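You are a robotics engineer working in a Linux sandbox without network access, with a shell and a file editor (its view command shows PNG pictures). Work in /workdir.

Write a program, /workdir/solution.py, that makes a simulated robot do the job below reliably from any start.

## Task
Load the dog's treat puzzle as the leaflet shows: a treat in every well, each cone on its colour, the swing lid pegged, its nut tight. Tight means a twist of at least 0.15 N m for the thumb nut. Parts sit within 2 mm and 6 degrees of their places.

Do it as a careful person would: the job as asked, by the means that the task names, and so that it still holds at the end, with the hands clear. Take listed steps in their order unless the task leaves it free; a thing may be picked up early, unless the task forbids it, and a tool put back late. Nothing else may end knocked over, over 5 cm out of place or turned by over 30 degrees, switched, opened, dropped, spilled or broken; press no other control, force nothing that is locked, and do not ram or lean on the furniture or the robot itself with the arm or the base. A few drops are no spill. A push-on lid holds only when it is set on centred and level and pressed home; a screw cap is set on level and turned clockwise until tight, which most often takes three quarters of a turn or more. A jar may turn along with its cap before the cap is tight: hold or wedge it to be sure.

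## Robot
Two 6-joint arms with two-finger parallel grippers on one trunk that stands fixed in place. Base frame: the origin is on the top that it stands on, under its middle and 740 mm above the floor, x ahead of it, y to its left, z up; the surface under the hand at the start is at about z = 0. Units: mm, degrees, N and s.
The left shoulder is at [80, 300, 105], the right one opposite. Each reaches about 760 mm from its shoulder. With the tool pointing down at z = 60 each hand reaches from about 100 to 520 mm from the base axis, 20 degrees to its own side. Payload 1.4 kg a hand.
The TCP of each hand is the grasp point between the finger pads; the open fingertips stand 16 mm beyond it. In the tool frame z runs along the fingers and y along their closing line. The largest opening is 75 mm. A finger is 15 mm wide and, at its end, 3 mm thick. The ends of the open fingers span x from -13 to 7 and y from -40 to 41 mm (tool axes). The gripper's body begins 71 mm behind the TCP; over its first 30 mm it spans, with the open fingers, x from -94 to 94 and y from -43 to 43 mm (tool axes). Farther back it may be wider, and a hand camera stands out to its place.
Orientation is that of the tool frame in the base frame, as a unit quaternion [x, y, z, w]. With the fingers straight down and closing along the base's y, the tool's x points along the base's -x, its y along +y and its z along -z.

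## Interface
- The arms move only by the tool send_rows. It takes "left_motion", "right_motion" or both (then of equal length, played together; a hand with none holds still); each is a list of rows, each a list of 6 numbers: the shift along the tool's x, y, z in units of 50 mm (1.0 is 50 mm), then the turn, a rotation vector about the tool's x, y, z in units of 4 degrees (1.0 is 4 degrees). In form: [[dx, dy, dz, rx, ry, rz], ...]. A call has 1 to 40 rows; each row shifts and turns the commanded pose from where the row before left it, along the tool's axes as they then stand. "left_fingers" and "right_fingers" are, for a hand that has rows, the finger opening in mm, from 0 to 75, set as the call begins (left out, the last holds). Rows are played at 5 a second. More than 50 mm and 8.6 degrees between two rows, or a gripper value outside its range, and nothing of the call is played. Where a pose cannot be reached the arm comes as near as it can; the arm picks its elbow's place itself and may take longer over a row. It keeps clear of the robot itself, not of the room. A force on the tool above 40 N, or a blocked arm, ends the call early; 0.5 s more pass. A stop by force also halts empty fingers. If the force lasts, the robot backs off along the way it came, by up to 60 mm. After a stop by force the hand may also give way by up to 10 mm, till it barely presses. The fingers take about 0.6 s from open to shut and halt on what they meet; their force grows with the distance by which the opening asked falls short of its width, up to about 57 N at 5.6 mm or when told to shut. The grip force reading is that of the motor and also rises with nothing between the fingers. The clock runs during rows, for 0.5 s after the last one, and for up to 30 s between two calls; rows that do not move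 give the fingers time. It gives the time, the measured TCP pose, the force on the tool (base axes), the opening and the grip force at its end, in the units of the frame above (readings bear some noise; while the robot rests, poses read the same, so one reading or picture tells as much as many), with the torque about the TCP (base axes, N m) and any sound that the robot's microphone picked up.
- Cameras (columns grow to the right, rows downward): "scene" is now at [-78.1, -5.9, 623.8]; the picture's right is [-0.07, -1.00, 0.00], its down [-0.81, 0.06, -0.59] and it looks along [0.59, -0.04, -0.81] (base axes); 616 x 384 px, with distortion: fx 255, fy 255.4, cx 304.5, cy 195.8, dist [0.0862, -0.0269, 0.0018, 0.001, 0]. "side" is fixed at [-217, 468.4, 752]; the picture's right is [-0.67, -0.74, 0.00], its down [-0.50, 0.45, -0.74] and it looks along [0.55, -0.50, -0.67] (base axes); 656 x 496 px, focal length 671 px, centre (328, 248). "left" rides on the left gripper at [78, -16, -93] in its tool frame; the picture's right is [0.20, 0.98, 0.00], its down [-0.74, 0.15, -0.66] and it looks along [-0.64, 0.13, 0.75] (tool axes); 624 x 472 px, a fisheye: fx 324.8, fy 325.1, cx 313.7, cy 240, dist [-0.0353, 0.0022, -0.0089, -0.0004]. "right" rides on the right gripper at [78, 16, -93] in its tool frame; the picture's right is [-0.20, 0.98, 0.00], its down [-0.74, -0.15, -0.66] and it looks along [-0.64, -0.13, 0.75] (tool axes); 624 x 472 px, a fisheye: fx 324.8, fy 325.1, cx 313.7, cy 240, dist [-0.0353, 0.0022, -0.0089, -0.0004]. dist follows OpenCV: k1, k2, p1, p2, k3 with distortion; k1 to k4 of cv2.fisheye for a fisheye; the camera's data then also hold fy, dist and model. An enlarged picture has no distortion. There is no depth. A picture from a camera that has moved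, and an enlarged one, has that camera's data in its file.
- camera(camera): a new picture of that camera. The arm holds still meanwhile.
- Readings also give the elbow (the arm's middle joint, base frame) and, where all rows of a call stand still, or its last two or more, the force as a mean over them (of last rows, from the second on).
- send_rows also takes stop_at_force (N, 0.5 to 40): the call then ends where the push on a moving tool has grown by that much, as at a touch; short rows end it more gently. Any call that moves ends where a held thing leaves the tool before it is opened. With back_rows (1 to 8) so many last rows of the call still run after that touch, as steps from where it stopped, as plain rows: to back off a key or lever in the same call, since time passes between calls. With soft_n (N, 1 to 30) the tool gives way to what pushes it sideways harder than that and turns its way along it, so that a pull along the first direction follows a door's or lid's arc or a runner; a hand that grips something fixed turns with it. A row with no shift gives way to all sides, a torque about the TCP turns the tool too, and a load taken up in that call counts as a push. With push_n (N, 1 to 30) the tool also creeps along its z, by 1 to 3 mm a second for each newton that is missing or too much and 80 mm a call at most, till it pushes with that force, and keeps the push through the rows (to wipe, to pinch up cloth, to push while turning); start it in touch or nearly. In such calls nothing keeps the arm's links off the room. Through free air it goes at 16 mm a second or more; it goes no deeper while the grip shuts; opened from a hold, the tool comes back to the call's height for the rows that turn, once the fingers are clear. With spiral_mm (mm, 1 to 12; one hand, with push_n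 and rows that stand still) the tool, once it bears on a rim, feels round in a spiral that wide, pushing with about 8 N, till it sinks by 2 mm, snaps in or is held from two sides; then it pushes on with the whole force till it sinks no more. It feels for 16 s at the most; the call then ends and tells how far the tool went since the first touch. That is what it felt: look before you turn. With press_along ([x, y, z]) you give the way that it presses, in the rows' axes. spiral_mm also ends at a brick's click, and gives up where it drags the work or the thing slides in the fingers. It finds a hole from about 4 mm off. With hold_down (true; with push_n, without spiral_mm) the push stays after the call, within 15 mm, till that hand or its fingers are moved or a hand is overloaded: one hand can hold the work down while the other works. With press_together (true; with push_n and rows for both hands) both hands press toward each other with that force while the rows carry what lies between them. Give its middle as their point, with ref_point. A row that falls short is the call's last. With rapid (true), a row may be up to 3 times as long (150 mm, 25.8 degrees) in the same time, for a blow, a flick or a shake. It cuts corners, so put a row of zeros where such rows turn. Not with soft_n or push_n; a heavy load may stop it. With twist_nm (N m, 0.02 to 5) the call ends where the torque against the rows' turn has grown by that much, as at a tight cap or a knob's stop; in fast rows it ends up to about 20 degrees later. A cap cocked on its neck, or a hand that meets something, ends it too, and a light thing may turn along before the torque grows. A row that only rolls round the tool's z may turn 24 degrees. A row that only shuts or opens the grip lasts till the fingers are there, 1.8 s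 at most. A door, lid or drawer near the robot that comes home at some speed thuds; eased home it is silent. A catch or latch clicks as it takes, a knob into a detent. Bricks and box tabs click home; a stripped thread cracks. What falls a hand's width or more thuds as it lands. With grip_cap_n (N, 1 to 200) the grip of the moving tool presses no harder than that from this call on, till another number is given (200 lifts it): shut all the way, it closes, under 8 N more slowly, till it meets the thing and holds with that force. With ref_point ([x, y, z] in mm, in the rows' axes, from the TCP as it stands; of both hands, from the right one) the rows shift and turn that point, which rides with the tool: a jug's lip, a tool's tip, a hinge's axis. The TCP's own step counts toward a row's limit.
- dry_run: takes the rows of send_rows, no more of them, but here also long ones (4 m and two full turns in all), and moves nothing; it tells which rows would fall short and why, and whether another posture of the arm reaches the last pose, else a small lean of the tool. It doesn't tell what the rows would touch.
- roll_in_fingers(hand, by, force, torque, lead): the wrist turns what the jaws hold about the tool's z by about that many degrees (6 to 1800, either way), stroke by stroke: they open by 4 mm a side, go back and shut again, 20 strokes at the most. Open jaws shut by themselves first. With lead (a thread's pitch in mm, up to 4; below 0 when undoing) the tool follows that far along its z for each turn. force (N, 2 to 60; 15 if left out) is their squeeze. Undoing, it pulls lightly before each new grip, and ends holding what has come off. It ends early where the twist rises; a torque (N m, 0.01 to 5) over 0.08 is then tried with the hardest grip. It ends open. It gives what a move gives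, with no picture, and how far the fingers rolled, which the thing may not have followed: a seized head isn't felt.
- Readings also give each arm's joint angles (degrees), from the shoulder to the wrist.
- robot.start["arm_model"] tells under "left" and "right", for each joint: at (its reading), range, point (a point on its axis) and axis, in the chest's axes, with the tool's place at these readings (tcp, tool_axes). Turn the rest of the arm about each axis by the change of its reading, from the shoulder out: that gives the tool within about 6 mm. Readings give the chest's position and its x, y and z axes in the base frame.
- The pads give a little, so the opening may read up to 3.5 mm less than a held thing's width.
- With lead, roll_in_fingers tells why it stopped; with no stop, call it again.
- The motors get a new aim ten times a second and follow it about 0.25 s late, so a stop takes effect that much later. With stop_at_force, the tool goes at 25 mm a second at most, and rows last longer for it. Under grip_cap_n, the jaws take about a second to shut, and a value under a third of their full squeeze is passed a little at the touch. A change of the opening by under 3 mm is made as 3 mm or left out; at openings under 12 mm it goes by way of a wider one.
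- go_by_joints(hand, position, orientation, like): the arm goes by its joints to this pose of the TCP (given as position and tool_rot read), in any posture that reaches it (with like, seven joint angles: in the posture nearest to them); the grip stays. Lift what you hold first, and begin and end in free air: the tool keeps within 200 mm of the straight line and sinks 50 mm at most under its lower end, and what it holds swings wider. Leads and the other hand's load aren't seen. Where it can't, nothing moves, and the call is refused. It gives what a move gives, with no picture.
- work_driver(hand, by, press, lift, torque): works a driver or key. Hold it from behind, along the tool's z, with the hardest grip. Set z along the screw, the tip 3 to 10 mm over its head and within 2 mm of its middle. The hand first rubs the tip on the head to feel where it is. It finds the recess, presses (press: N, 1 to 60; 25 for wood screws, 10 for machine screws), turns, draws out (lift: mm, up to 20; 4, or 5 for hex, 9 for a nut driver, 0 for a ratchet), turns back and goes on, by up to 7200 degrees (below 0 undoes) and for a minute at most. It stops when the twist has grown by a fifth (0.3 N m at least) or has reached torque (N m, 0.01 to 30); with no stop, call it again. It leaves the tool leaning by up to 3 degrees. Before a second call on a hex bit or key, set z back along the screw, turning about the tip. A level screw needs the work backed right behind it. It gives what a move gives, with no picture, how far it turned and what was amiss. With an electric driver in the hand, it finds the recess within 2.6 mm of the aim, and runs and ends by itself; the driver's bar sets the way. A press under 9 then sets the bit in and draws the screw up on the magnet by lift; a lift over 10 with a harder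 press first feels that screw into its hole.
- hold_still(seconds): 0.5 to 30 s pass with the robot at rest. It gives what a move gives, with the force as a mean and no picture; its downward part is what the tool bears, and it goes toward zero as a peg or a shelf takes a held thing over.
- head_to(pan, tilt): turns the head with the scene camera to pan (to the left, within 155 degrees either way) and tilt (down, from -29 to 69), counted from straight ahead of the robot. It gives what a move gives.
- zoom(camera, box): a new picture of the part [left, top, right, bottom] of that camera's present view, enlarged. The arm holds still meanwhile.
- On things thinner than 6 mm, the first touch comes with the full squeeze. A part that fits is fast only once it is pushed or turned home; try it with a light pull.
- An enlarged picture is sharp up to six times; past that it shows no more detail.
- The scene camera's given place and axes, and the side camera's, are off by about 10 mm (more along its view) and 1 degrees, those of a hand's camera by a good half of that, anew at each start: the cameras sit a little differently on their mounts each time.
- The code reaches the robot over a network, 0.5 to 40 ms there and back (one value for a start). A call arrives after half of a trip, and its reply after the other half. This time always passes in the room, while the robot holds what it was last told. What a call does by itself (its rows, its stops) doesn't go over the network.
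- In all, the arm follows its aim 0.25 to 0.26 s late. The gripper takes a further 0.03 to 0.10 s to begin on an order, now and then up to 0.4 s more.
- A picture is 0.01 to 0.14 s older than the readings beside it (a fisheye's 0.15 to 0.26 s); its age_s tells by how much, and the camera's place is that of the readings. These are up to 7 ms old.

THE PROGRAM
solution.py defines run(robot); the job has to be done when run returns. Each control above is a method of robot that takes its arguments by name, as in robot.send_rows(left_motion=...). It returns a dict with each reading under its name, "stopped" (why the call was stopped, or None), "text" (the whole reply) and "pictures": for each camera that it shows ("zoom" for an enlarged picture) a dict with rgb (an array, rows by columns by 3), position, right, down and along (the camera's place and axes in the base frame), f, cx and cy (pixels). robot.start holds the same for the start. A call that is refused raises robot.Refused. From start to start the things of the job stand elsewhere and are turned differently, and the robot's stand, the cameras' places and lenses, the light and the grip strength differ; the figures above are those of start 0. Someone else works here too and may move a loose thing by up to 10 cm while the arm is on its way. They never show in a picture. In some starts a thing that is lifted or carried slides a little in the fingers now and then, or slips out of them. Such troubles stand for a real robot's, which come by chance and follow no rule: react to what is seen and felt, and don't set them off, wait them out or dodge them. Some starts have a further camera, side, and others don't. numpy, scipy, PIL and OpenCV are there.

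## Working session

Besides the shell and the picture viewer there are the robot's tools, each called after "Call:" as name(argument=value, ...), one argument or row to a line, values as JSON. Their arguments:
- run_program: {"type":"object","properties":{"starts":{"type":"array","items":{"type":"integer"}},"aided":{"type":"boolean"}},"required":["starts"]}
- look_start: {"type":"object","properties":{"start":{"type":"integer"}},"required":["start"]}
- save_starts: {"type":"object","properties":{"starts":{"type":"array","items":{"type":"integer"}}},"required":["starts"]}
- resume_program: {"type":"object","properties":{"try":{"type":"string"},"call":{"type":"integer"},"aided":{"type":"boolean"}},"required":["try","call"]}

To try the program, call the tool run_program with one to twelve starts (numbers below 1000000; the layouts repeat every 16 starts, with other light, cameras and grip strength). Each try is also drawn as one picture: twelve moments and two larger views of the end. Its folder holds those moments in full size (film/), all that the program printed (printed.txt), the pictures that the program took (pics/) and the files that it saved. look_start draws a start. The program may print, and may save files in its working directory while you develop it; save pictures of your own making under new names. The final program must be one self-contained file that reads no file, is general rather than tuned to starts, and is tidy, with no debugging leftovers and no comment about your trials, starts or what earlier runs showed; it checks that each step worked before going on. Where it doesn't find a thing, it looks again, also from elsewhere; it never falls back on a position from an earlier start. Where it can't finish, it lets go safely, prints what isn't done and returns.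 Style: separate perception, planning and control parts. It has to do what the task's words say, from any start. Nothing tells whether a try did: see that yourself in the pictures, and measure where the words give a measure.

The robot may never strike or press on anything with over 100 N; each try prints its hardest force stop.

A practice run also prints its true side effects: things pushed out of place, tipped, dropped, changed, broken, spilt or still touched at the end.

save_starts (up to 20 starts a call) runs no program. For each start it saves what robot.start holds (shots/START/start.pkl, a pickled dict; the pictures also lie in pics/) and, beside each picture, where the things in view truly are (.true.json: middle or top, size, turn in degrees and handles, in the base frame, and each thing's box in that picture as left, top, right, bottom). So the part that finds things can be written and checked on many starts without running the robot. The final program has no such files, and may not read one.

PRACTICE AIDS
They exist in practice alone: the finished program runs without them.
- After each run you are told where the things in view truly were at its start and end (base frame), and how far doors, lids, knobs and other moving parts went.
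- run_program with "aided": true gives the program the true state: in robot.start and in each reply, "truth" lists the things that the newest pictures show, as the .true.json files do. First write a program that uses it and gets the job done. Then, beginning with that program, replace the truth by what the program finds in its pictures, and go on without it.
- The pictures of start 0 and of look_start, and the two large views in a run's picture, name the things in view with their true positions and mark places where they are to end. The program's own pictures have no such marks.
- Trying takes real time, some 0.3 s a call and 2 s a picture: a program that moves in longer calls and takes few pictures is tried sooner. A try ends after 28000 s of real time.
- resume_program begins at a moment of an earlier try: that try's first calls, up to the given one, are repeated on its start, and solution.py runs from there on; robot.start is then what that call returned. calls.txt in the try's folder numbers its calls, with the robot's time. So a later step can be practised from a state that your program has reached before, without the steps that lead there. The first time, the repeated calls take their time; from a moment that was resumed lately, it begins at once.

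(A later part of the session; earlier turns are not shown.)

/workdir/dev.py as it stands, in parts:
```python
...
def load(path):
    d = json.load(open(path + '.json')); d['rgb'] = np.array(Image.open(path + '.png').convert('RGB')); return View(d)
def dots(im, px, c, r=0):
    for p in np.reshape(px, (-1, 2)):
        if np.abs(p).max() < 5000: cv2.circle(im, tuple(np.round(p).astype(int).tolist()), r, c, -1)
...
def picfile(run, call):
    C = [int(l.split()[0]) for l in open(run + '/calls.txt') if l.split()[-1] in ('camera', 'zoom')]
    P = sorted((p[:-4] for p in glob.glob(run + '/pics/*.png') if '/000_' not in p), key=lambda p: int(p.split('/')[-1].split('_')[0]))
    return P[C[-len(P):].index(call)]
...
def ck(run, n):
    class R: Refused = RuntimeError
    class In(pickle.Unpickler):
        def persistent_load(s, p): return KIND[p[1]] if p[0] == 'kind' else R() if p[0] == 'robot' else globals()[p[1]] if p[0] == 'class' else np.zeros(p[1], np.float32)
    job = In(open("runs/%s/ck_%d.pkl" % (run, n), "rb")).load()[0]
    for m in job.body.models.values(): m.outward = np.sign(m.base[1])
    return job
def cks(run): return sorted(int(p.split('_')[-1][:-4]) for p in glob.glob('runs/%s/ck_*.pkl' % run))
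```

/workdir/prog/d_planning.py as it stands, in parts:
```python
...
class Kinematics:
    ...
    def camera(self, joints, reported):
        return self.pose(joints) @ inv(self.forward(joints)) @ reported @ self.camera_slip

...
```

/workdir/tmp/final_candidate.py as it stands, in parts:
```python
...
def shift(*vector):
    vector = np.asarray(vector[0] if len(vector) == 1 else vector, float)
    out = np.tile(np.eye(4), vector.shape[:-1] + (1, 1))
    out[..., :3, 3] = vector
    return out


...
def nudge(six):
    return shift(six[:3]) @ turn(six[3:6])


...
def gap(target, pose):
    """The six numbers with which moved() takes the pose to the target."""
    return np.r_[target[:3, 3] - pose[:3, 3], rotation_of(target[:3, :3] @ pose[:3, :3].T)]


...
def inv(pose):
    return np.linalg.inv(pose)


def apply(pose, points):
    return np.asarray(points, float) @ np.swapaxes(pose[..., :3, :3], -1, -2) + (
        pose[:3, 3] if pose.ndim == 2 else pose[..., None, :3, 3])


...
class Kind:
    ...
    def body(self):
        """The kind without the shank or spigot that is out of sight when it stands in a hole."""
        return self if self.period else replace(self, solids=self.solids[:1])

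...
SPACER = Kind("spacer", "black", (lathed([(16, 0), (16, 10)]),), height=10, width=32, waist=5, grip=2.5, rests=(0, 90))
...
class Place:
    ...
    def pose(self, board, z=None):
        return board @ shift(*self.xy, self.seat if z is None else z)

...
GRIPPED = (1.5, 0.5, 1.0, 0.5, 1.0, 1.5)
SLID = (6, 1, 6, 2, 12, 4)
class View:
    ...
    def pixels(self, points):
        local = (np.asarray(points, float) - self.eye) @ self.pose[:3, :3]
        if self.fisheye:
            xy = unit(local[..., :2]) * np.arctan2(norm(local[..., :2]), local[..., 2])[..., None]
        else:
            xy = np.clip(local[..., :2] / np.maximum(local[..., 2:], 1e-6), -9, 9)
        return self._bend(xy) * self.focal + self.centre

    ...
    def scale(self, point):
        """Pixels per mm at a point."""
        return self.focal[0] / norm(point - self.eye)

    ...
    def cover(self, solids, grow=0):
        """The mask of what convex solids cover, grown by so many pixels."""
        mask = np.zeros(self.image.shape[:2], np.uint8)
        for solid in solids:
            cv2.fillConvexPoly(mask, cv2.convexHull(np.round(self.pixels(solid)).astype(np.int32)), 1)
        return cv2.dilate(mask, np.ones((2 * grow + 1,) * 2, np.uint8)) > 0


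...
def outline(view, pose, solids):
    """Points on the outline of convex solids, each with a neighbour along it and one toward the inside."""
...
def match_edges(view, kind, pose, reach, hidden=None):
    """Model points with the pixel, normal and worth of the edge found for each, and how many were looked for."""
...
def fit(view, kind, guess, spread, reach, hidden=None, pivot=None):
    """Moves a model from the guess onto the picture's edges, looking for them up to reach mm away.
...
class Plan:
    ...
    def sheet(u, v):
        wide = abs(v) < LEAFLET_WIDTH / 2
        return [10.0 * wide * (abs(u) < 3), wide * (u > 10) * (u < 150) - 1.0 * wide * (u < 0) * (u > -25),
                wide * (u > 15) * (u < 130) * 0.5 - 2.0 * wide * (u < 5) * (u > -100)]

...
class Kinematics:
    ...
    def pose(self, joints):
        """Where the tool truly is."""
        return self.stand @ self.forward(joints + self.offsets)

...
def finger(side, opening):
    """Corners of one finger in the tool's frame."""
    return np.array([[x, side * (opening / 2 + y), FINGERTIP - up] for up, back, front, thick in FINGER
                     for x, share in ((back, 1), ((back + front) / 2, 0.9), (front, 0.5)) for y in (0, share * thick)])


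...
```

```bash
cd /workdir && cat build.sh && cat > exp/p1.py <<'EOF'
def run(robot):
    print(robot.start["text"][:1500])
    r = robot.camera(camera="left")
    for t in r.get("truth", []):
        if "spacer" in str(t) or "board" in str(t): print(t)
    robot.zoom(camera="left", box=[220, 100, 420, 300])
    robot.zoom(camera="scene", box=[180, 60, 340, 180])
EOF
cp exp/p1.py solution.py; ls runs/058_start113; cat exp/e19.py; sed -n 1,70p prog/d_planning.py
```

```text
#!/bin/sh
# build.sh [final] | build.sh [experiment.py or -] [checkpoint]
cd /workdir; cat prog/[a-z]_*.py > solution.py
if [ "$1" != final ]; then
  cat devtail.py >> solution.py
  [ -f "$1" ] && cat "$1" >> solution.py
  [ -n "$2" ] && python3 -c "import sys,zlib,base64; print('_RESUME =', base64.b64encode(zlib.compress(open('$2','rb').read())))" >> solution.py
fi
(cd tmp; PYTHONPATH=..:$PYTHONPATH python3 -B -c "import solution") && wc -l solution.py
cat prog/[a-z]_*.py | python3 -c "
import ast,sys,collections
t=ast.parse(sys.stdin.read())
for s in [t]+[n for n in t.body if isinstance(n,ast.ClassDef)]:
    names=[n.name for n in s.body if isinstance(n,(ast.FunctionDef,ast.ClassDef))]+[x.id for n in s.body if isinstance(n,ast.Assign) for g in n.targets for x in ast.walk(g) if isinstance(x,ast.Name)]
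    d=[k for k,c in collections.Counter(names).items() if c>1]
    if d: print('DUPLICATE NAMES',d)
"
awk 'length>120{print FILENAME": long line "FNR}' prog/*.py
calls.txt
film
film.png
pics
printed.txt
solution.py
def _resumed(robot, job):
    job.troubles = (Setback, robot.Refused, ValueError, cv2.error)
    job.do_step(next(s for s in job.steps if not all(p.done for p in s))); job.leave(); job.report()
# ======================================================================================================================
# Planning
# ======================================================================================================================

DOWN = about("y", 180.0)
FINGERTIP = 16.0        # beyond the TCP
BITE, NIBBLE = 6.0, -3.0    # by which the fingertips reach past a part's axis: as a rule, and at the least
WIDEST = 75.0           # opening of the fingers
JAW_PLAY = 5.0          # on each side of a part that is to be taken
SLANT = 12.0            # by which the fingers may tip a part as they shut
TRAVEL_HEIGHT = 92.0    # of the lowest point of the hand and its load
JOINT_MARGIN = 8.0      # kept from a joint's stops
JOINT_ERRORS = 2.5, 7.5     # of a joint's reading: as much as that margin covers, and as large as it may be
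STRAIGHT_ELBOW = 20.0   # below this angle the arm is all but stretched out
NEAR_FOOT = 130.0       # within this radius of its foot, an arm's camera doesn't see what lies under the raised hand
SIGHTINGS = 7           # looks at the board that calibrate an arm
NUT_PLAY = 7.0          # on each side of the nut while the hand turns back
STROKE_STEP = 5         # between the poses of a stroke
RELAY_COST = 2.0        # of setting a part down on its way
TILTS = np.arange(-180, 180, 5)
# Points of the left hand, each with the distance that the robot keeps between it and the axis of its own shoulder
HAND_BULK = np.array([[77, -19, -109, 54], [-7, 46, -60, 54], [-7, -46, -60, 54],
                      [-49, 21, -86, 80], [-49, -21, -86, 80]])
# Sections of a finger: the distance from its tip, its back and front along the tool's x, and its thickness
FINGER = ((0, -4.5, 4.5, 2.5), (8, -8, 6, 4), (20, -14, 7, 7), (28, -21, 8.5, 11.5), (36, -27, 10, 16),
          (55, -36, 14, 27), (87, -45, 20, 30))


class Kinematics:
    """One arm: a swivel, three pitch joints, a wrist yaw and a roll, with the errors that calibration has found."""

    def __init__(self, start, side):
        model, chest = start["arm_model"][side], np.array(start["chest position"])
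        real = [i for i, axis in enumerate(model["axis"]) if any(axis)]
        self.zero = np.array(model["at"])[real]
        self.stops = np.array(model["range"])[real]
        self.stops[2, 0] = STRAIGHT_ELBOW
        self.limits = self._limits(np.full((6, 2), JOINT_ERRORS[1]))
        self.points = np.array(model["point"])[real] + chest
        self.axes = unit(np.array(model["axis"])[real])
        self.tool = pose_of(model["tool_axes"], model["tcp"] + chest)
        self.base = self.points[0] * [1, 1, 0]
        self.outward = np.sign(self.base[1])
        square = np.r_[0, self.zero[1:4], 90, 0]
        square[3] += rotation_of(DOWN @ inv(self.forward(square)))[1]
        links = self._links(square)
        self.points = np.array([apply(link, point) for link, point in zip(links, self.points)])
        self.axes = np.array([link[:3, :3] @ axis for link, axis in zip(links, self.axes)])
        self.tool, self.zero = links[-1] @ self.tool, square
        self.offsets, self.stand, self.camera_slip = np.zeros(6), np.eye(4), np.eye(4)

    def _limits(self, errors):
        """The joints' stops as they read, if they lie nearer by these errors."""
        return self.stops + np.maximum(errors - JOINT_ERRORS[0], 0) * [1, -1]

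    def _links(self, joints):
        links, pose = [], np.eye(4)
        for point, axis, angle in zip(self.points, self.axes, np.moveaxis(joints - self.zero, -1, 0)):
            pose = pose @ shift(point) @ turn(np.multiply.outer(angle, axis)) @ shift(-point)
            links.append(pose)
        return links

    def forward(self, joints):
        """The tool's pose as the robot reads it."""
        return self._links(joints)[-1] @ self.tool

    def inverse(self, poses):
        """Elbow-up joint angles for poses as the robot reads them; out of reach, the elbow is past its limit."""
        wrist = np.r_[self.points[5, :2], self.points[4, 2]]
        motion = poses.reshape(-1, 4, 4) @ inv(self.tool)
```

Call:
resume_program(
  try="058_start113",
  call=499,
  aided=true,
)

```text
start 113: the program ran to its end; ended at 757 s after 3 calls; force stops 0; side effects: puzzle ring is still touched; picture: runs/059_start113/film.png
truly, at the start (base frame, mm): puzzle board middle [381.0, 82.0, 33.0], turned -78.0 degrees; round dog treat middle [322.0, 294.0, 12.0], turned -38.0 degrees; round dog treat middle [151.0, 400.0, 8.0], turned 131.0 degrees; round dog treat middle [273.0, 345.0, 12.0], turned 125.0 degrees; round dog treat middle [279.0, 498.0, 12.0], turned 88.0 degrees; round dog treat middle [352.0, 487.0, 12.0], turned 90.0 degrees; red hiding cone middle [336.0, 366.0, 24.0], turned 128.0 degrees; yellow hiding cone middle [431.0, 393.0, 24.0], turned 112.0 degrees; green hiding cone middle [412.0, 305.0, 24.0], turned -90.0 degrees; swing lid middle [418.0, -207.0, 10.0], turned -90.0 degrees; spacer ring middle [348.0, -127.0, 9.0], turned -90.0 degrees; locking peg middle [313.0, -226.0, 25.0], turned -90.0 degrees; locking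 peg middle [313.0, -288.0, 25.0], turned -90.0 degrees; thumb nut middle [222.0, -210.0, 13.0], turned -130.0 degrees; treat puzzle parts tray middle [358.0, -207.0, 9.0], turned -90.0 degrees; treat puzzle parts tray middle [350.0, 385.0, 6.0], turned -90.0 degrees
truly, at the end (base frame, mm): puzzle board middle [381.0, 82.0, 33.0], turned -78.0 degrees; round dog treat middle [325.0, 147.0, 17.0], turned -63.0 degrees; round dog treat middle [427.0, 43.0, 17.0], turned -105.0 degrees; round dog treat middle [342.0, 74.0, 17.0], turned 104.0 degrees; round dog treat middle [357.0, 0.0, 17.0], turned 32.0 degrees; round dog treat middle [405.0, 137.0, 17.0], turned -67.0 degrees; red hiding cone middle [336.0, 366.0, 24.0], turned 128.0 degrees; yellow hiding cone middle [431.0, 393.0, 24.0], turned 112.0 degrees; green hiding cone middle [412.0, 305.0, 24.0], turned -90.0 degrees; swing lid middle [416.0, 90.0, 38.0], turned -78.0 degrees; spacer ring middle [430.0, 99.0, 58.0], turned -110.0 degrees; locking peg middle [398.0, 177.0, 40.0], turned -79.0 degrees; locking peg middle [435.0, 2.0, 40.0], turned -17.0 degrees; thumb nut middle [222.0, -210.0, 13.0], turned -130.0 degrees; treat puzzle leaflet middle [610.0, 60.0, 133.0], turned -88.0 degrees; treat puzzle parts tray middle [350.0, 385.0, 6.0], turned -90.0 degrees
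time_s: 756.8
left_position: [432.8, 100.2, 74.5]
left_tool_rot: [0.931, 0.357, -0.065, 0.051]
left_ft_force: [-0.6, 1.2, 2.8]
left_moment: [-0.03, 0.0, 0.04]
left_gripper_width: 30.8
left_grasp_force: 22.7
left_joint angles: [30.1, 31.4, 0.0, 74.8, 73.9, 80.5, -108.0]
left_elbow: [196.1, 221.0, 330.0]
right_position: [129.6, -506.3, 192.2]
right_tool_rot: [0.582, 0.804, -0.089, 0.086]
right_ft_force: [-0.5, -0.4, -0.8]
right_moment: [-0.02, -0.03, 0.01]
right_gripper_width: 38.4
right_grasp_force: 0.0
right_joint angles: [-69.5, -12.9, 0.0, 99.7, 79.3, 93.0, 2.0]
right_elbow: [46.0, -264.0, 362.0]
left joints allow a turn about the tool's z of: [10.0, -230.0]
chest position: [0.0, -0.1, 105.1]
chest axes: [[1.0, 0.0, 0.0001], [0.0, 1.0, 0.0], [-0.0001, 0.0, 1.0]]
head pan, tilt: [-0.1, 62.1]
{'name': 'puzzle board', 'centre': [381.0, 82.0, 33.0], 'size': [244.0, 156.0, 65.0], 'yaw': -78.0, 'tilt': 0, 'foot_top_z': [0.0, 65.0]}
{'name': 'spacer ring', 'centre': [430.0, 99.0, 58.0], 'size': [32.0, 32.0, 10.0], 'yaw': -110.0, 'tilt': 50, 'foot_top_z': [39.0, 77.0]}
```

```bash
cd /workdir && cp tmp/final_candidate.py solution.py; ls runs/059_start113/pics; cat > tmp/t70.py <<'EOF'
exec(open('dev.py').read())
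for c in (476,477,482,483,489,490,493,494,505):
    p=picfile('runs/058_start113',c); d=json.load(open(p+'.json')); print(c,p[-12:],np.round(d['position'],1),np.round(d['along'],3),d.get('age_s'))
ims=[load(picfile('runs/058_start113',c)).image.astype(np.uint8) for c in (490,494)]
for p in sorted(glob.glob('runs/059_start113/pics/*.png')):
    d=json.load(open(p[:-4]+'.json')); print(p[-16:],np.round(d['position'],1),np.round(d['along'],3))
    if '000_' not in p: ims.append(np.array(Image.open(p).convert('RGB')))
sheet([cv2.resize(i,None,fx=620/max(i.shape),fy=620/max(i.shape)) for i in ims],3)
EOF
PYTHONPATH=.:$PYTHONPATH python3 tmp/t70.py
```

```text
551_left.json
551_left.png
552_zoom.json
552_zoom.png
553_zoom.json
553_zoom.png
476 ics/523_zoom [458.9 148.5 214. ] [-0.36 -0.52 -0.78] 0.162
477 ics/524_left [458.9 148.5 213.9] [-0.36 -0.52 -0.78] 0.165
482 ics/529_zoom [460.8 149.3 189.9] [-0.37 -0.51 -0.78] 0.184
483 ics/530_left [460.8 149.3 189.9] [-0.37 -0.51 -0.78] 0.183
489 ics/537_zoom [483.2 176.7 173.4] [-0.47 -0.64 -0.61] 0.167
490 ics/538_left [483.2 176.7 173.4] [-0.47 -0.64 -0.61] 0.17
493 ics/541_zoom [482.8 175.4 174.1] [-0.47 -0.63 -0.62] 0.186
494 ics/542_left [482.8 175.4 174.1] [-0.47 -0.63 -0.62] 0.169
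505 ics/553_left [450.  177.3 155.8] [-0.53 -0.66 -0.54] 0.19
ics/551_left.png [485.7 176.2 153.7] [-0.45 -0.63 -0.64]
ics/552_zoom.png [485.7 176.2 153.7] [-0.45 -0.63 -0.64]
ics/553_zoom.png [-88.7  -0.1 612.8] [ 0.47 -0.   -0.88]
```

View /workdir/tmp/m.png

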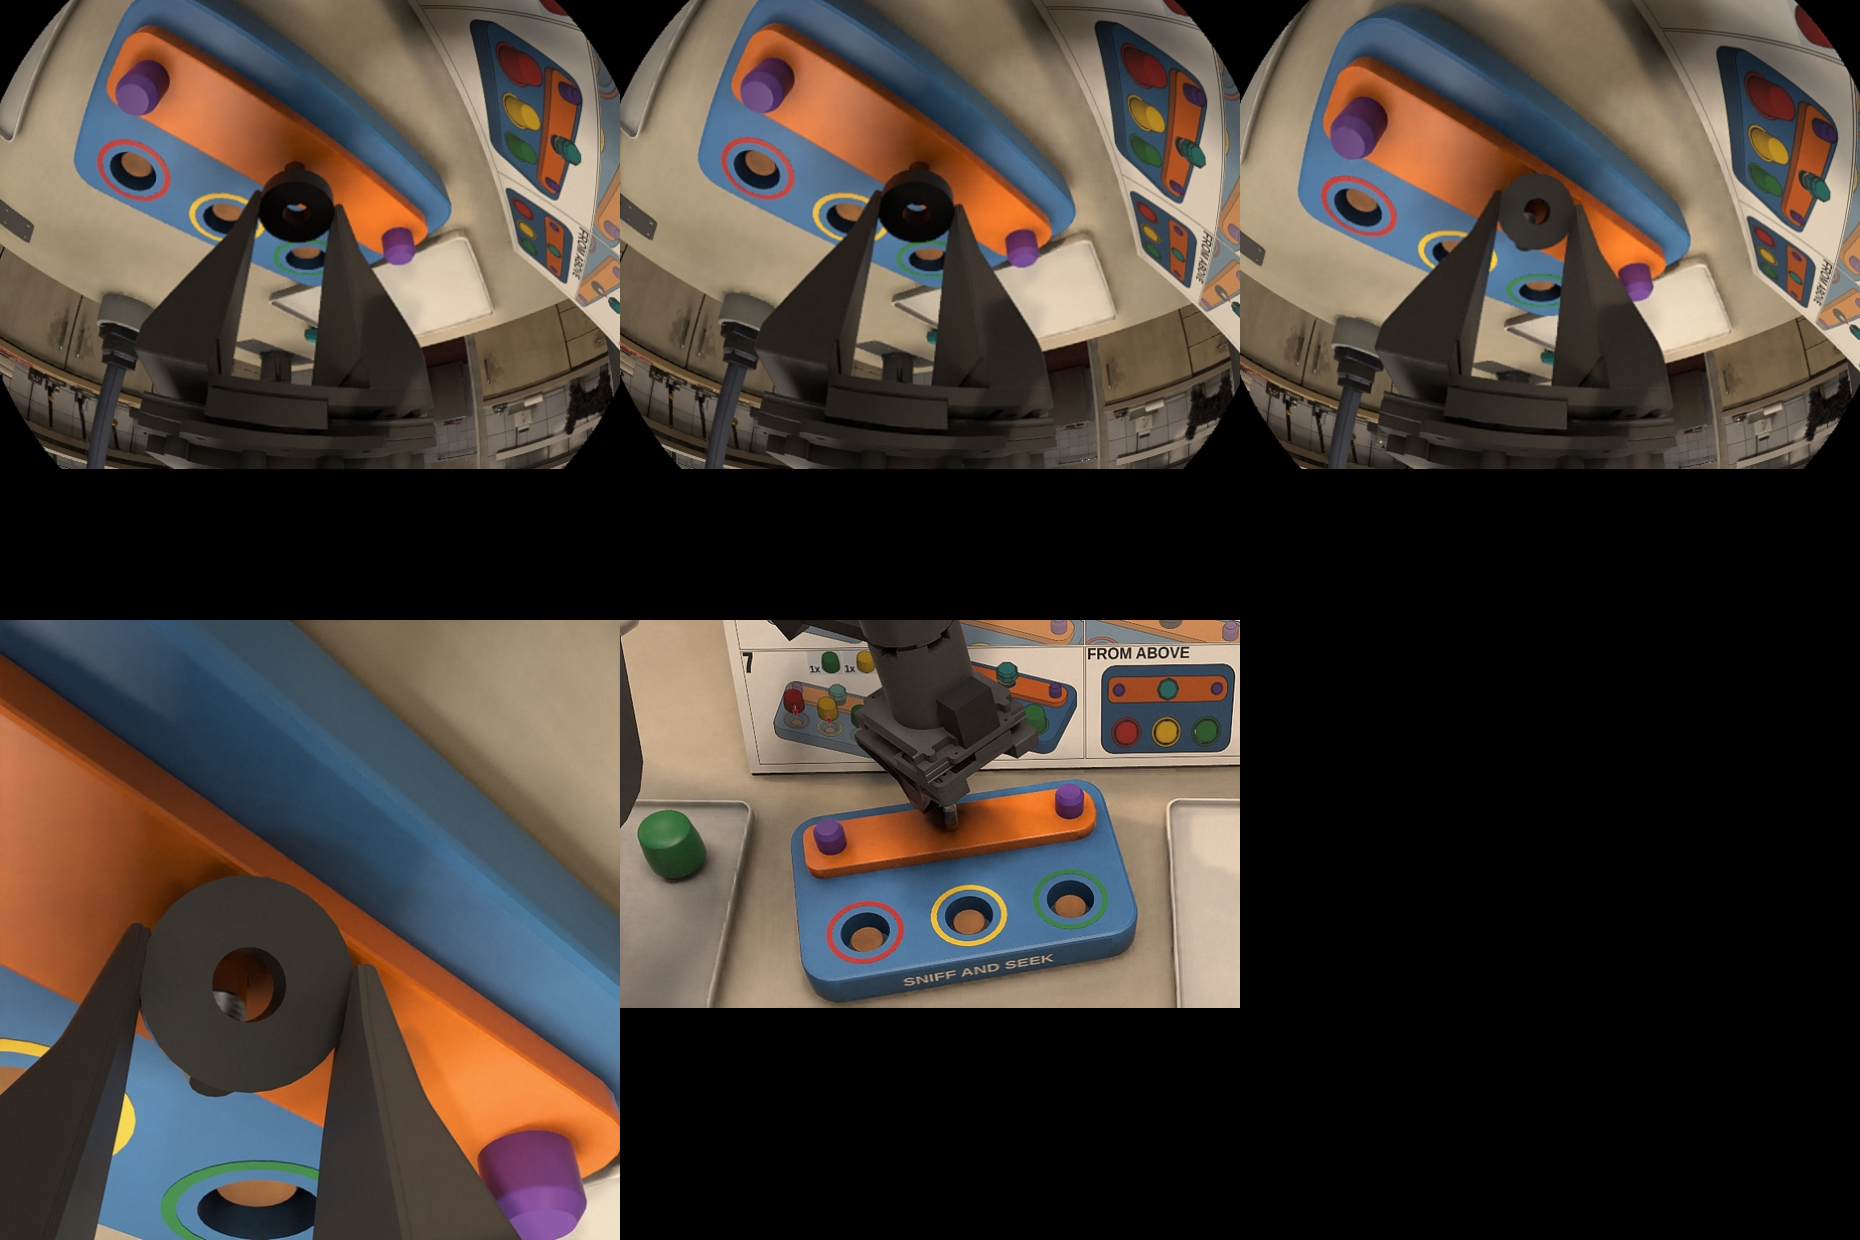

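```bash
cd /workdir && cat > tmp/t71.py <<'EOF'
exec(open('dev.py').read())
run='runs/058_start113'
job=ck('056_start97',cks('056_start97')[-1]); arm=job.body.arms['left']; mount=arm.mount
def hid(v,tool,width=30.8):
    solids=[apply(tool,finger(side,width)[k:k+18]) for side in (-1,1) for k in (0,12,24)]
    return v.cover(solids,grow=round(0.8*v.scale(tool[:3,3])))
ims=[]; hold=None
def ov(v,pose,h,txt):
    px=v.pixels(apply(pose,outline(v,pose,SPACER.solids)[0])); im=np.clip(255*(v.image/255)**.6,0,255).astype(np.uint8)
    im[h&(cv2.erode(np.uint8(h),np.ones((3,3)))==0)]=(90,90,0)
    found,n=match_edges(v,SPACER,pose,4,h); dots(im,px,(255,255,255),1)
    dots(im,found[found[:,7]==1,3:5],(0,255,0),2); dots(im,found[found[:,7]<1,3:5],(255,0,255),2)
    cv2.putText(im,txt,(4,20),0,.7,(255,255,0),2); return cv2.resize(im,(460,460))
for c in (472,476,482,489,493):
    v=load(picfile(run,c)); tool=v.pose@inv(mount); pinch=tool@shift(0,0,10); h=hid(v,tool)
    if hold is None:
        g=shift(pinch[:3,3]-[0,0,8.5]); f=fit(v,SPACER,g,(6,6,3,2,2,1),8,h); hold=inv(tool)@f.pose; print(f.share,f.edges)
    guess=tool@hold
    slides=[(0,0,0),(0,5,0),(5,0,0),(-5,0,0),(0,0,14),(0,0,-14)]
    trials=[(guess,GRIPPED,2.5)]+[(pinch@nudge([x,0,z,0,s,0])@inv(pinch)@guess,SLID,5) for x,z,s in slides]
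    R=[fit(v,SPACER,*t,h,pinch) for t in trials]
    print(c)
    for r in R: print('   %.2f %5.1f m%.2f'%(r.share,r.edges,r.merit),gap(inv(tool)@r.pose@shift(0,0,5),hold@shift(0,0,5)))
    ims.append(ov(v,R[0].pose,h,'%d first'%c)); ims.append(ov(v,max(R,key=lambda r:r.merit).pose,h,'best'))
sheet(ims,4)
EOF
PYTHONPATH=.:$PYTHONPATH python3 tmp/t71.py
```

```text
0.45799999999999996 45.8
472
   0.49  48.8 m3.41 [-0.11  0.03  0.11  0.18  0.27 -0.57]
   0.60  61.0 m4.67 [ 0.02 -1.48 -1.72  1.59  5.82 -1.02]
   0.94 101.8 m9.51 [ -0.25  -2.17   3.62  -3.27 -15.48   3.8 ]
   0.95 102.8 m9.65 [ -0.1   -2.16   3.39  -3.56 -14.86  -1.59]
   0.78  80.0 m7.02 [-6.61 -1.98  6.82  0.74 -0.04  1.09]
   0.58  59.0 m4.44 [ 0.03 -1.49 -1.76  1.43  5.96 -1.24]
   0.61  62.0 m4.79 [-0.02 -1.48 -1.67  1.73  5.73 -0.38]
476
   0.42  41.7 m2.69 [-0.28  0.02  0.21  0.19  0.66 -0.37]
   0.78  80.0 m7.02 [-6.67 -1.95  6.89  0.69 -0.08 -0.65]
   0.78  80.0 m7.02 [-6.71 -1.94  6.93  0.86 -0.21 -0.49]
   0.81  87.0 m7.51 [ -0.17  -2.17   3.66  -2.87 -16.61   1.74]
   0.77  79.0 m6.88 [-6.61 -1.98  6.83  0.7  -0.01  0.77]
   0.79  81.0 m7.15 [-6.64 -1.95  6.84  0.61  0.02 -0.76]
   0.78  80.0 m7.02 [-6.7  -1.94  6.92  0.76 -0.16 -0.51]
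482
   0.39  39.0 m2.41 [-0.08 -0.03  0.06  0.13  0.34 -0.24]
   0.77  79.0 m6.88 [-6.68 -1.98  6.89  0.6  -0.08 -0.25]
   0.80  86.3 m7.42 [ -0.61  -2.14   4.22  -2.16 -17.11   6.32]
   0.76  82.3 m6.91 [ -0.42  -2.17   3.96  -2.67 -16.64   0.94]
   0.77  79.0 m6.88 [-6.57 -1.98  6.76  0.69  0.05  0.74]
   0.78  80.0 m7.02 [-6.68 -1.98  6.88  0.58 -0.07 -0.47]
   0.75  76.0 m6.50 [-6.73 -1.97  6.95  0.71 -0.21 -0.05]
489
   0.41  41.4 m2.64 [-1.21 -0.23  1.1  -0.01  1.2   0.22]
   0.78  80.0 m7.02 [-6.67 -1.98  6.9   0.5  -0.03 -0.11]
   0.84  90.8 m8.01 [ -0.4   -2.12   3.87  -2.73 -16.15   5.28]
   0.86  92.8 m8.28 [ -0.14  -2.18   3.46  -3.74 -15.05  -1.91]
   0.79  81.0 m7.15 [-6.68 -1.98  6.9   0.83 -0.19  1.03]
   0.77  79.0 m6.88 [-6.66 -1.98  6.87  0.48 -0.01 -0.28]
   0.78  80.0 m7.02 [-6.72 -1.95  6.96  0.74 -0.18 -0.13]
493
   0.33  33.4 m1.91 [-1.33 -0.56  1.43  0.06  0.65  0.15]
   0.76  78.0 m6.75 [-6.72 -1.98  6.94  0.63 -0.18 -0.35]
   0.82  89.1 m7.79 [ -0.44  -2.12   3.92  -2.49 -16.27   5.95]
   0.85  91.8 m8.14 [ -0.18  -2.17   3.51  -3.71 -15.1   -2.11]
   0.79  81.0 m7.15 [-6.56 -1.99  6.77  0.69  0.04  0.89]
   0.75  77.0 m6.62 [-6.68 -1.99  6.89  0.52 -0.06 -0.52]
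   0.75  77.0 m6.62 [-6.72 -1.98  6.94  0.68 -0.2  -0.08]
```

View /workdir/tmp/m.png

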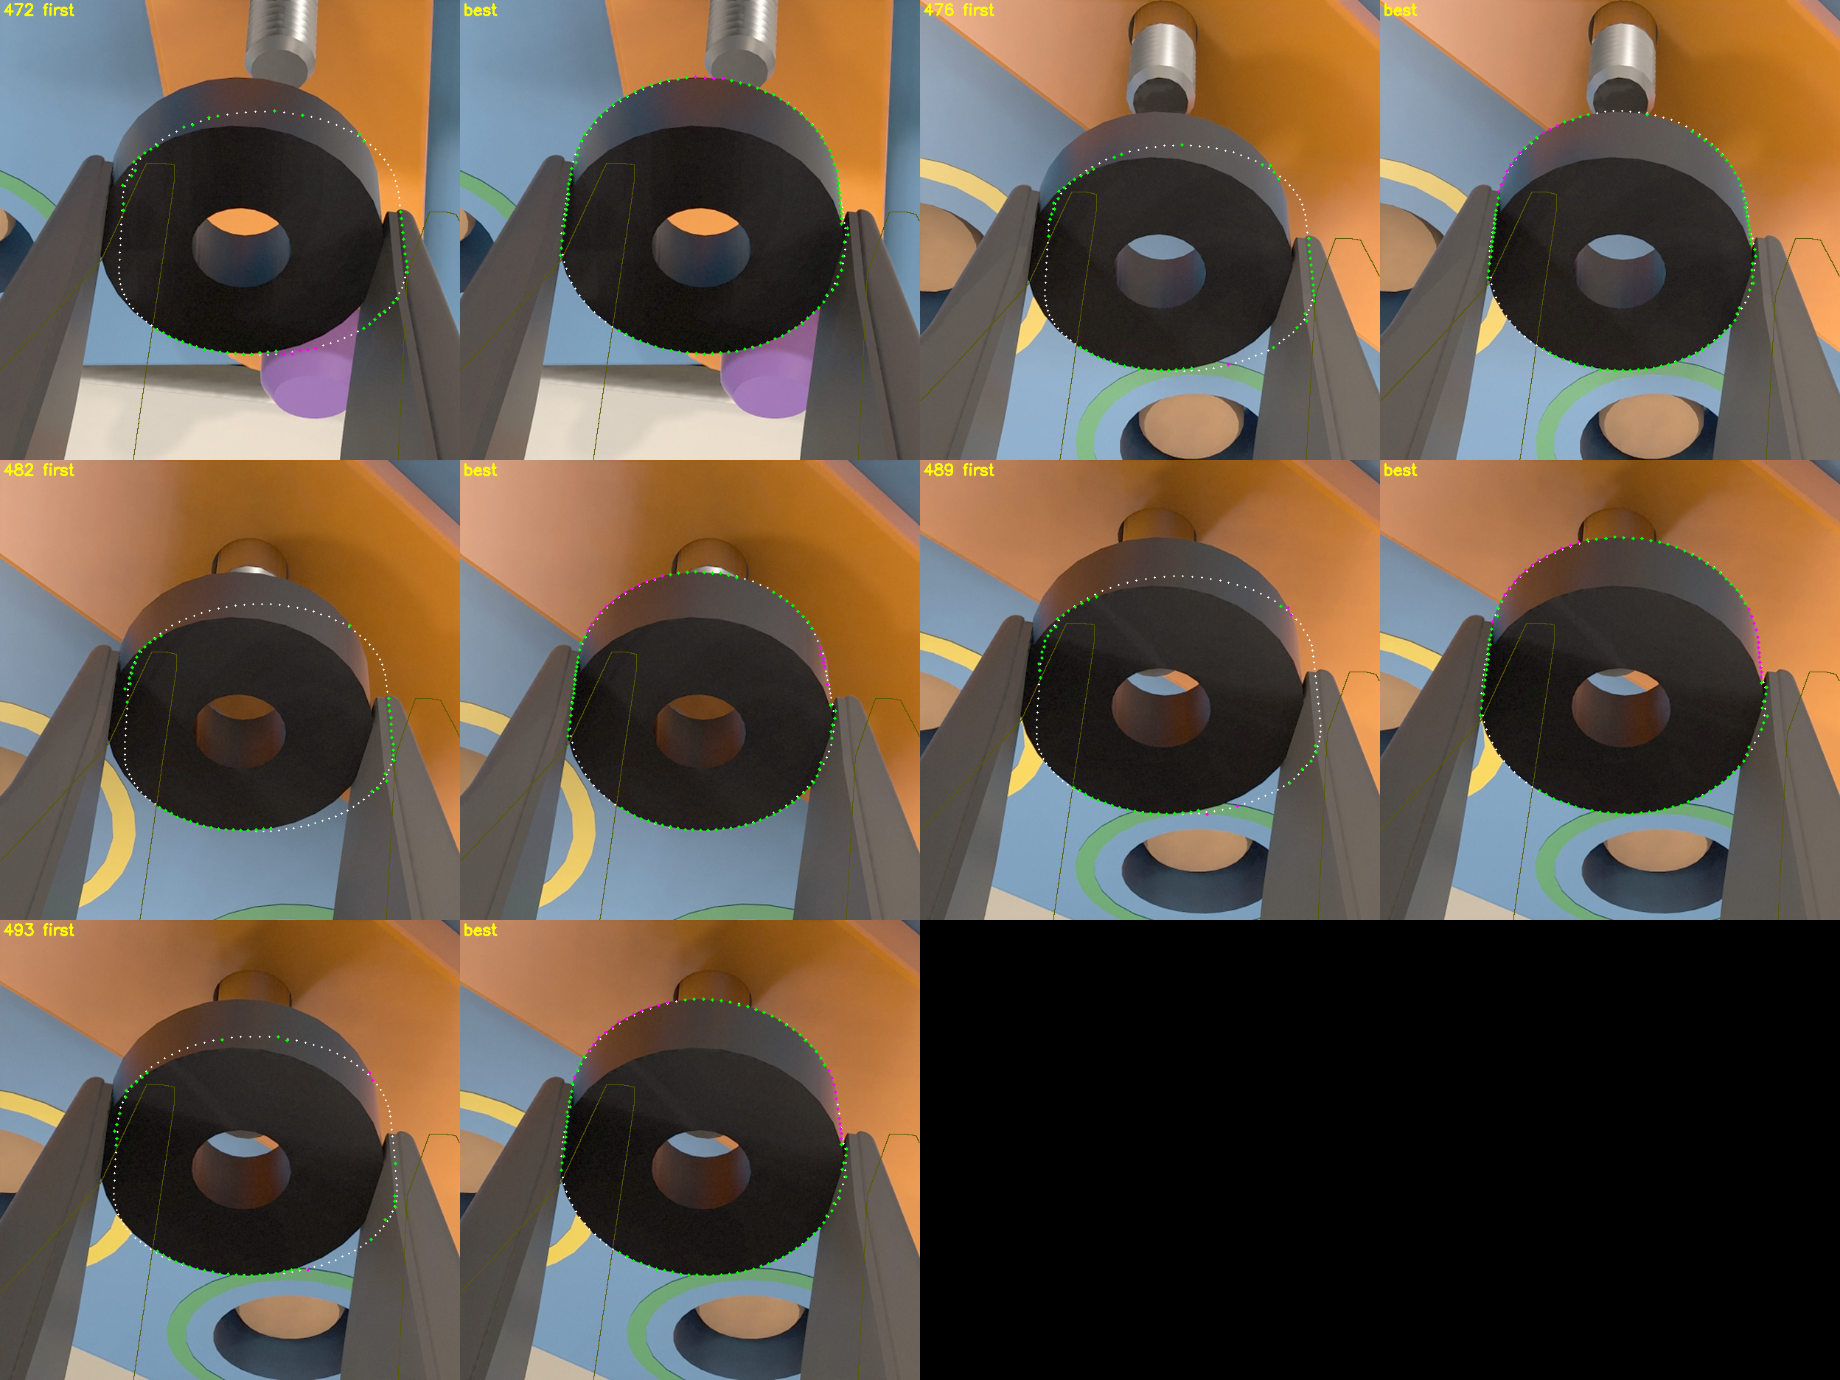

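```bash
cd /workdir && cat devtail.py | head -120; ls -d runs/0[45]* | wc -l; ls runs/0[45]*/fits.pkl | wc -l; cat ed.py; cp -r prog prog_v9
```

```text
# ---- development tracing (not part of the final program)
import zlib as _zl, pickle as _pk, time as _tm, traceback as _tb
np.set_printoptions(precision=1, suppress=True, linewidth=200)
_LOG = open('trace.txt', 'w'); _S = dict(n=0, t=0, calls=0, fits=[], job=None)
def _log(*a): print('[%d %.0fs]' % (_S['calls'], _S['t']), *a, file=_LOG, flush=True)
class _Spy:
    def __init__(s, r): s._r = r; s.start = r.start; s.Refused = r.Refused
    def __getattr__(s, k):
        def call(**kw):
            r = getattr(s._r, k)(**kw); _S['calls'] += 1; _S['t'] = r.get('time_s', _S['t'])
            if k == 'send_rows': _S['reply'] = r
            if 'sound' in r['text'] or 'heard' in r['text']: _log('SOUND', [l for l in r['text'].split('\n') if 'sound' in l or 'heard' in l])
            if r.get('truth'): _S['truth'] = r['truth']
            if r.get('stopped') or k in ('roll_in_fingers',) or 'spiral_mm' in kw or any(w in r['text'] for w in ('short', 'itself', 'of reach')):
                _log(k, '|', ' '.join(l for l in r['text'].split('\n') if not l.startswith(('left_', 'right_', 'chest', 'head', 'time')))[:500])
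            return r
        return call
_vi = View.__init__
def _vinit(s, p): _vi(s, p); s.call = _S['calls']
View.__init__ = _vinit
def _wrap(owner, name, show):
    f = getattr(owner, name) if owner else globals()[name]
    def g(*a, **k):
        out = f(*a, **k)
        m = show(out, *a, **k)
        if m is not None: _log(name, m)
        return out
    setattr(owner, name, g) if owner else globals().__setitem__(name, g)
def _fit(out, view, kind, guess, spread, reach, hidden=None, pivot=None):
    _S['last'] = _S.get('last', [])[-30:] + [out]; _S['nfit'] = _S.get('nfit', 0) + 1
    _S['fits'].append(dict(call=view.call, cam=view.pose, kind=kind.name, nsolids=len(kind.solids), guess=guess, pose=out.pose, share=out.share, edges=out.edges, spread=spread, reach=reach, pivot=pivot,
                           hidden=None if hidden is None else _zl.compress(np.packbits(hidden).tobytes())))
def _q(pose):
    n = _S.pop('nfit', 1); f = [x for x in _S['last'] if x.pose is pose] or [max(_S['last'][-n:], key=lambda x: x.merit)]
    return '%sq=%.2f/%d/%d' % ('NONE ' if pose is None else '', f[0].share, f[0].edges, n)
def _g(k, o, g): return '' if o is None else gap(aligned(k, o, g), g)
_wrap(None, 'fit', _fit)
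_wrap(None, 'locate_board', lambda o, v, g, *a, **k: '%s %s' % (_q(o), '' if o is None else gap(o, g)))
_wrap(None, 'locate_resting', lambda o, v, k, g, *a, **kw: '%s %s %s at %s lean %s' % (k.name, _q(o), _g(k, o, g[0]), o is not None and o[:3, 3], o is not None and round(lean_of(o))))
_wrap(None, 'locate_held', lambda o, v, k, g, p, *a: '%s %s %s' % (k.name, _q(o), '' if o is None else _g(k, inv(p) @ o, inv(p) @ g)))
_wrap(None, 'locate_placed', lambda o, v, p, b, *a: '%s %s %s' % (p.kind.name, _q(o), '' if o is None else _g(p.kind, inv(b) @ o, p.pose(np.eye(4)))))
def _well(o, v, p, b):
    m, r, a = (v.cover([apply(p.pose(b, 0), lathed([(WELL_RADIUS + more, 0)]))]) for more in (0, 1.5, 4.5)); im = cv2.GaussianBlur(v.image, (0, 0), 1); br = im[..., 0] > 1.3 * im[..., 2] + 5
    c = np.argwhere(m & (br > .5))[:, ::-1]
    return '%.2f %.3f off %s' % (br[m].mean(), br[a & ~r].mean(), len(c) and (v.on_level(c.mean(0), BOARD_TOP - 8.5) - p.pose(b)[:3, 3])[:2])
_wrap(None, 'well_is_filled', _well)
_wrap(None, 'lid_offset', lambda o, *a: '%s %s' % (o, _q(1)))
_wrap(None, 'plan_move', lambda m, *a: m and '==== %s %s from %s to %s cost %.1f' % (m.side, m.thing.kind.name, m.thing.pose[:3, 3], m.place.xy if m.spot is None else m.spot[:3, 3], m.cost))
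_wrap(Kinematics, 'calibrate', lambda o, s, *a: 'misfit %.2f board %s %.1f dq %s slip %s stand %s' % (o[1], o[0][:3, 3], yaw_of(o[0]), s.offsets, gap(s.camera_slip, np.eye(4)), gap(s.stand, np.eye(4))))
_wrap(Arm, 'settle', lambda o, s, p, within=0: '%s trim %s' % (gap(p, s.pose), s.trim) if within < 5 else None)
_wrap(Arm, 'lower', lambda o, s, p, **k: 'left %.1f %s' % (o, gap(p, s.pose)[:2]))
_wrap(Arm, 'grip', lambda o, s, k, h: 'width %.1f hold %s tilt %.0f q %s' % (s.width, h[:3, 3], 180 - lean_of(s.pose), s.joints.round()))
def _stock(o, s, *a): return ' '.join('%s(%.0f,%.0f|%.1f%s)' % (t.kind.name, *t.middle[:2], t.doubt, '' if lean_of(t.pose) < 5 else '|L%d' % lean_of(t.pose)) for t in s.table.loose)
_wrap(Lookout, 'survey', _stock); _wrap(Lookout, 'search', _stock)
_wrap(Lookout, 'inspect', lambda o, *a: str(o))
_wrap(Lookout, 'get_bearings', lambda o, s, *a: 'board %s %.1f trays %s leaflet %s err %s' % (s.table.board[:2, 3], yaw_of(s.table.board), [t[:2, 3].tolist() for t in s.table.trays], s.table.leaflet[:2, 3], gap(s.body.head_error, np.eye(4))))
_si = Setback.__init__
def _sinit(s, *a): _si(s, *a); _log('SETBACK', *a)
Setback.__init__ = _sinit
def _loud(name):
    f = getattr(Job, name)
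    def g(*a, **k):
        try: return f(*a, **k)
        except (ValueError, cv2.error): _log('SETBACK ERROR', _tb.format_exc()); raise
    setattr(Job, name, g)
for _n in ('recover', 'tighten', 'advance', 'free_hands'): _loud(_n)
_ji = Job.__init__
def _jinit(s, r): _ji(s, r); _S['job'] = s
Job.__init__ = _jinit
import io as _io, base64 as _b64, zlib as _zl
_KINDS = {k.name: k for k in PARTS + (BOARD,)}
class _Out(_pk.Pickler):
    def persistent_id(s, o):
        if isinstance(o, Kind): return ('kind', o.name)
        if isinstance(o, _Spy): return ('robot', 0)
        if _S['job'] is not None and o is _S['job'].troubles: return ('big', (1,))
        if isinstance(o, np.ndarray) and o.size > 100000: return ('big', o.shape)
        if isinstance(o, type) and globals().get(o.__name__) is o and o.__module__ == Job.__module__: return ('class', o.__name__)
def _save(job):
    b = _io.BytesIO(); _Out(b).dump((job, _S['calls'])); open('ck_%d.pkl' % _S['calls'], 'wb').write(b.getvalue())
def _restore(robot, data):
    class In(_pk.Unpickler):
        def persistent_load(s, p): return _KINDS[p[1]] if p[0] == 'kind' else robot if p[0] == 'robot' else globals()[p[1]] if p[0] == 'class' else np.zeros(p[1], np.float32)
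    job, _S['calls'] = In(_io.BytesIO(data)).load(); _S['job'] = job
    return job
_adv = Job.advance
def _advance(s, *a, **k): _save(s); return _adv(s, *a, **k)
Job.advance = _advance
_tig = Job.tighten
def _tighten(s, *a): _save(s); return _tig(s, *a)
Job.tighten = _tighten
_wrap(None, 'plan_tightening', lambda o, *a: '==== %s %d deg tilt %.0f' % (o[0], 5 * (len(o[1]) - 1), 180 - lean_of(o[1][0])))
_wrap(Arm, 'twist', lambda o, s, st, torque, swing: '%s %.2f at %d/%d %s F %s M %s' % (o, torque, s._nearest(st), len(st) - 1, gap(st[s._nearest(st)], s.pose), _S['reply'][s.side + '_ft_force'], _S['reply'][s.side + '_moment']))
_RESUME = None
_run = run
def _resumed(robot, job): job.troubles = (Setback, robot.Refused, ValueError, cv2.error); job.work(); job.leave(); job.report()
def run(robot):
    robot = _Spy(robot)
    try: _resumed(robot, _restore(robot, _zl.decompress(_b64.b64decode(_RESUME)))) if _RESUME else _run(robot)
    except Exception: _log(_tb.format_exc()); print(_tb.format_exc()[-400:])
    finally: _pk.dump(_S['fits'], open('fits.pkl', 'wb'))
74
57
import glob
def rep(a, b, n=1):
    hits = [p for p in glob.glob('/workdir/prog/*.py') + ['/workdir/devtail.py'] if a in open(p).read()]
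    assert len(hits) == 1, (len(hits), a)
    s = open(hits[0]).read(); assert n == 0 or s.count(a) == n, (s.count(a), a)
    open(hits[0], 'w').write(s.replace(a, b))
def cut(a, z, b):
    """replace from a up to (not including) z"""
    hits = [p for p in glob.glob('/workdir/prog/*.py') if a in open(p).read()]
    assert len(hits) == 1, (len(hits), a)
    s = open(hits[0]).read(); assert s.count(a) == 1, a
    i = s.index(a); j = s.index(z, i + len(a)) if z else len(s)
    open(hits[0], 'w').write(s[:i] + b + s[j:])
```

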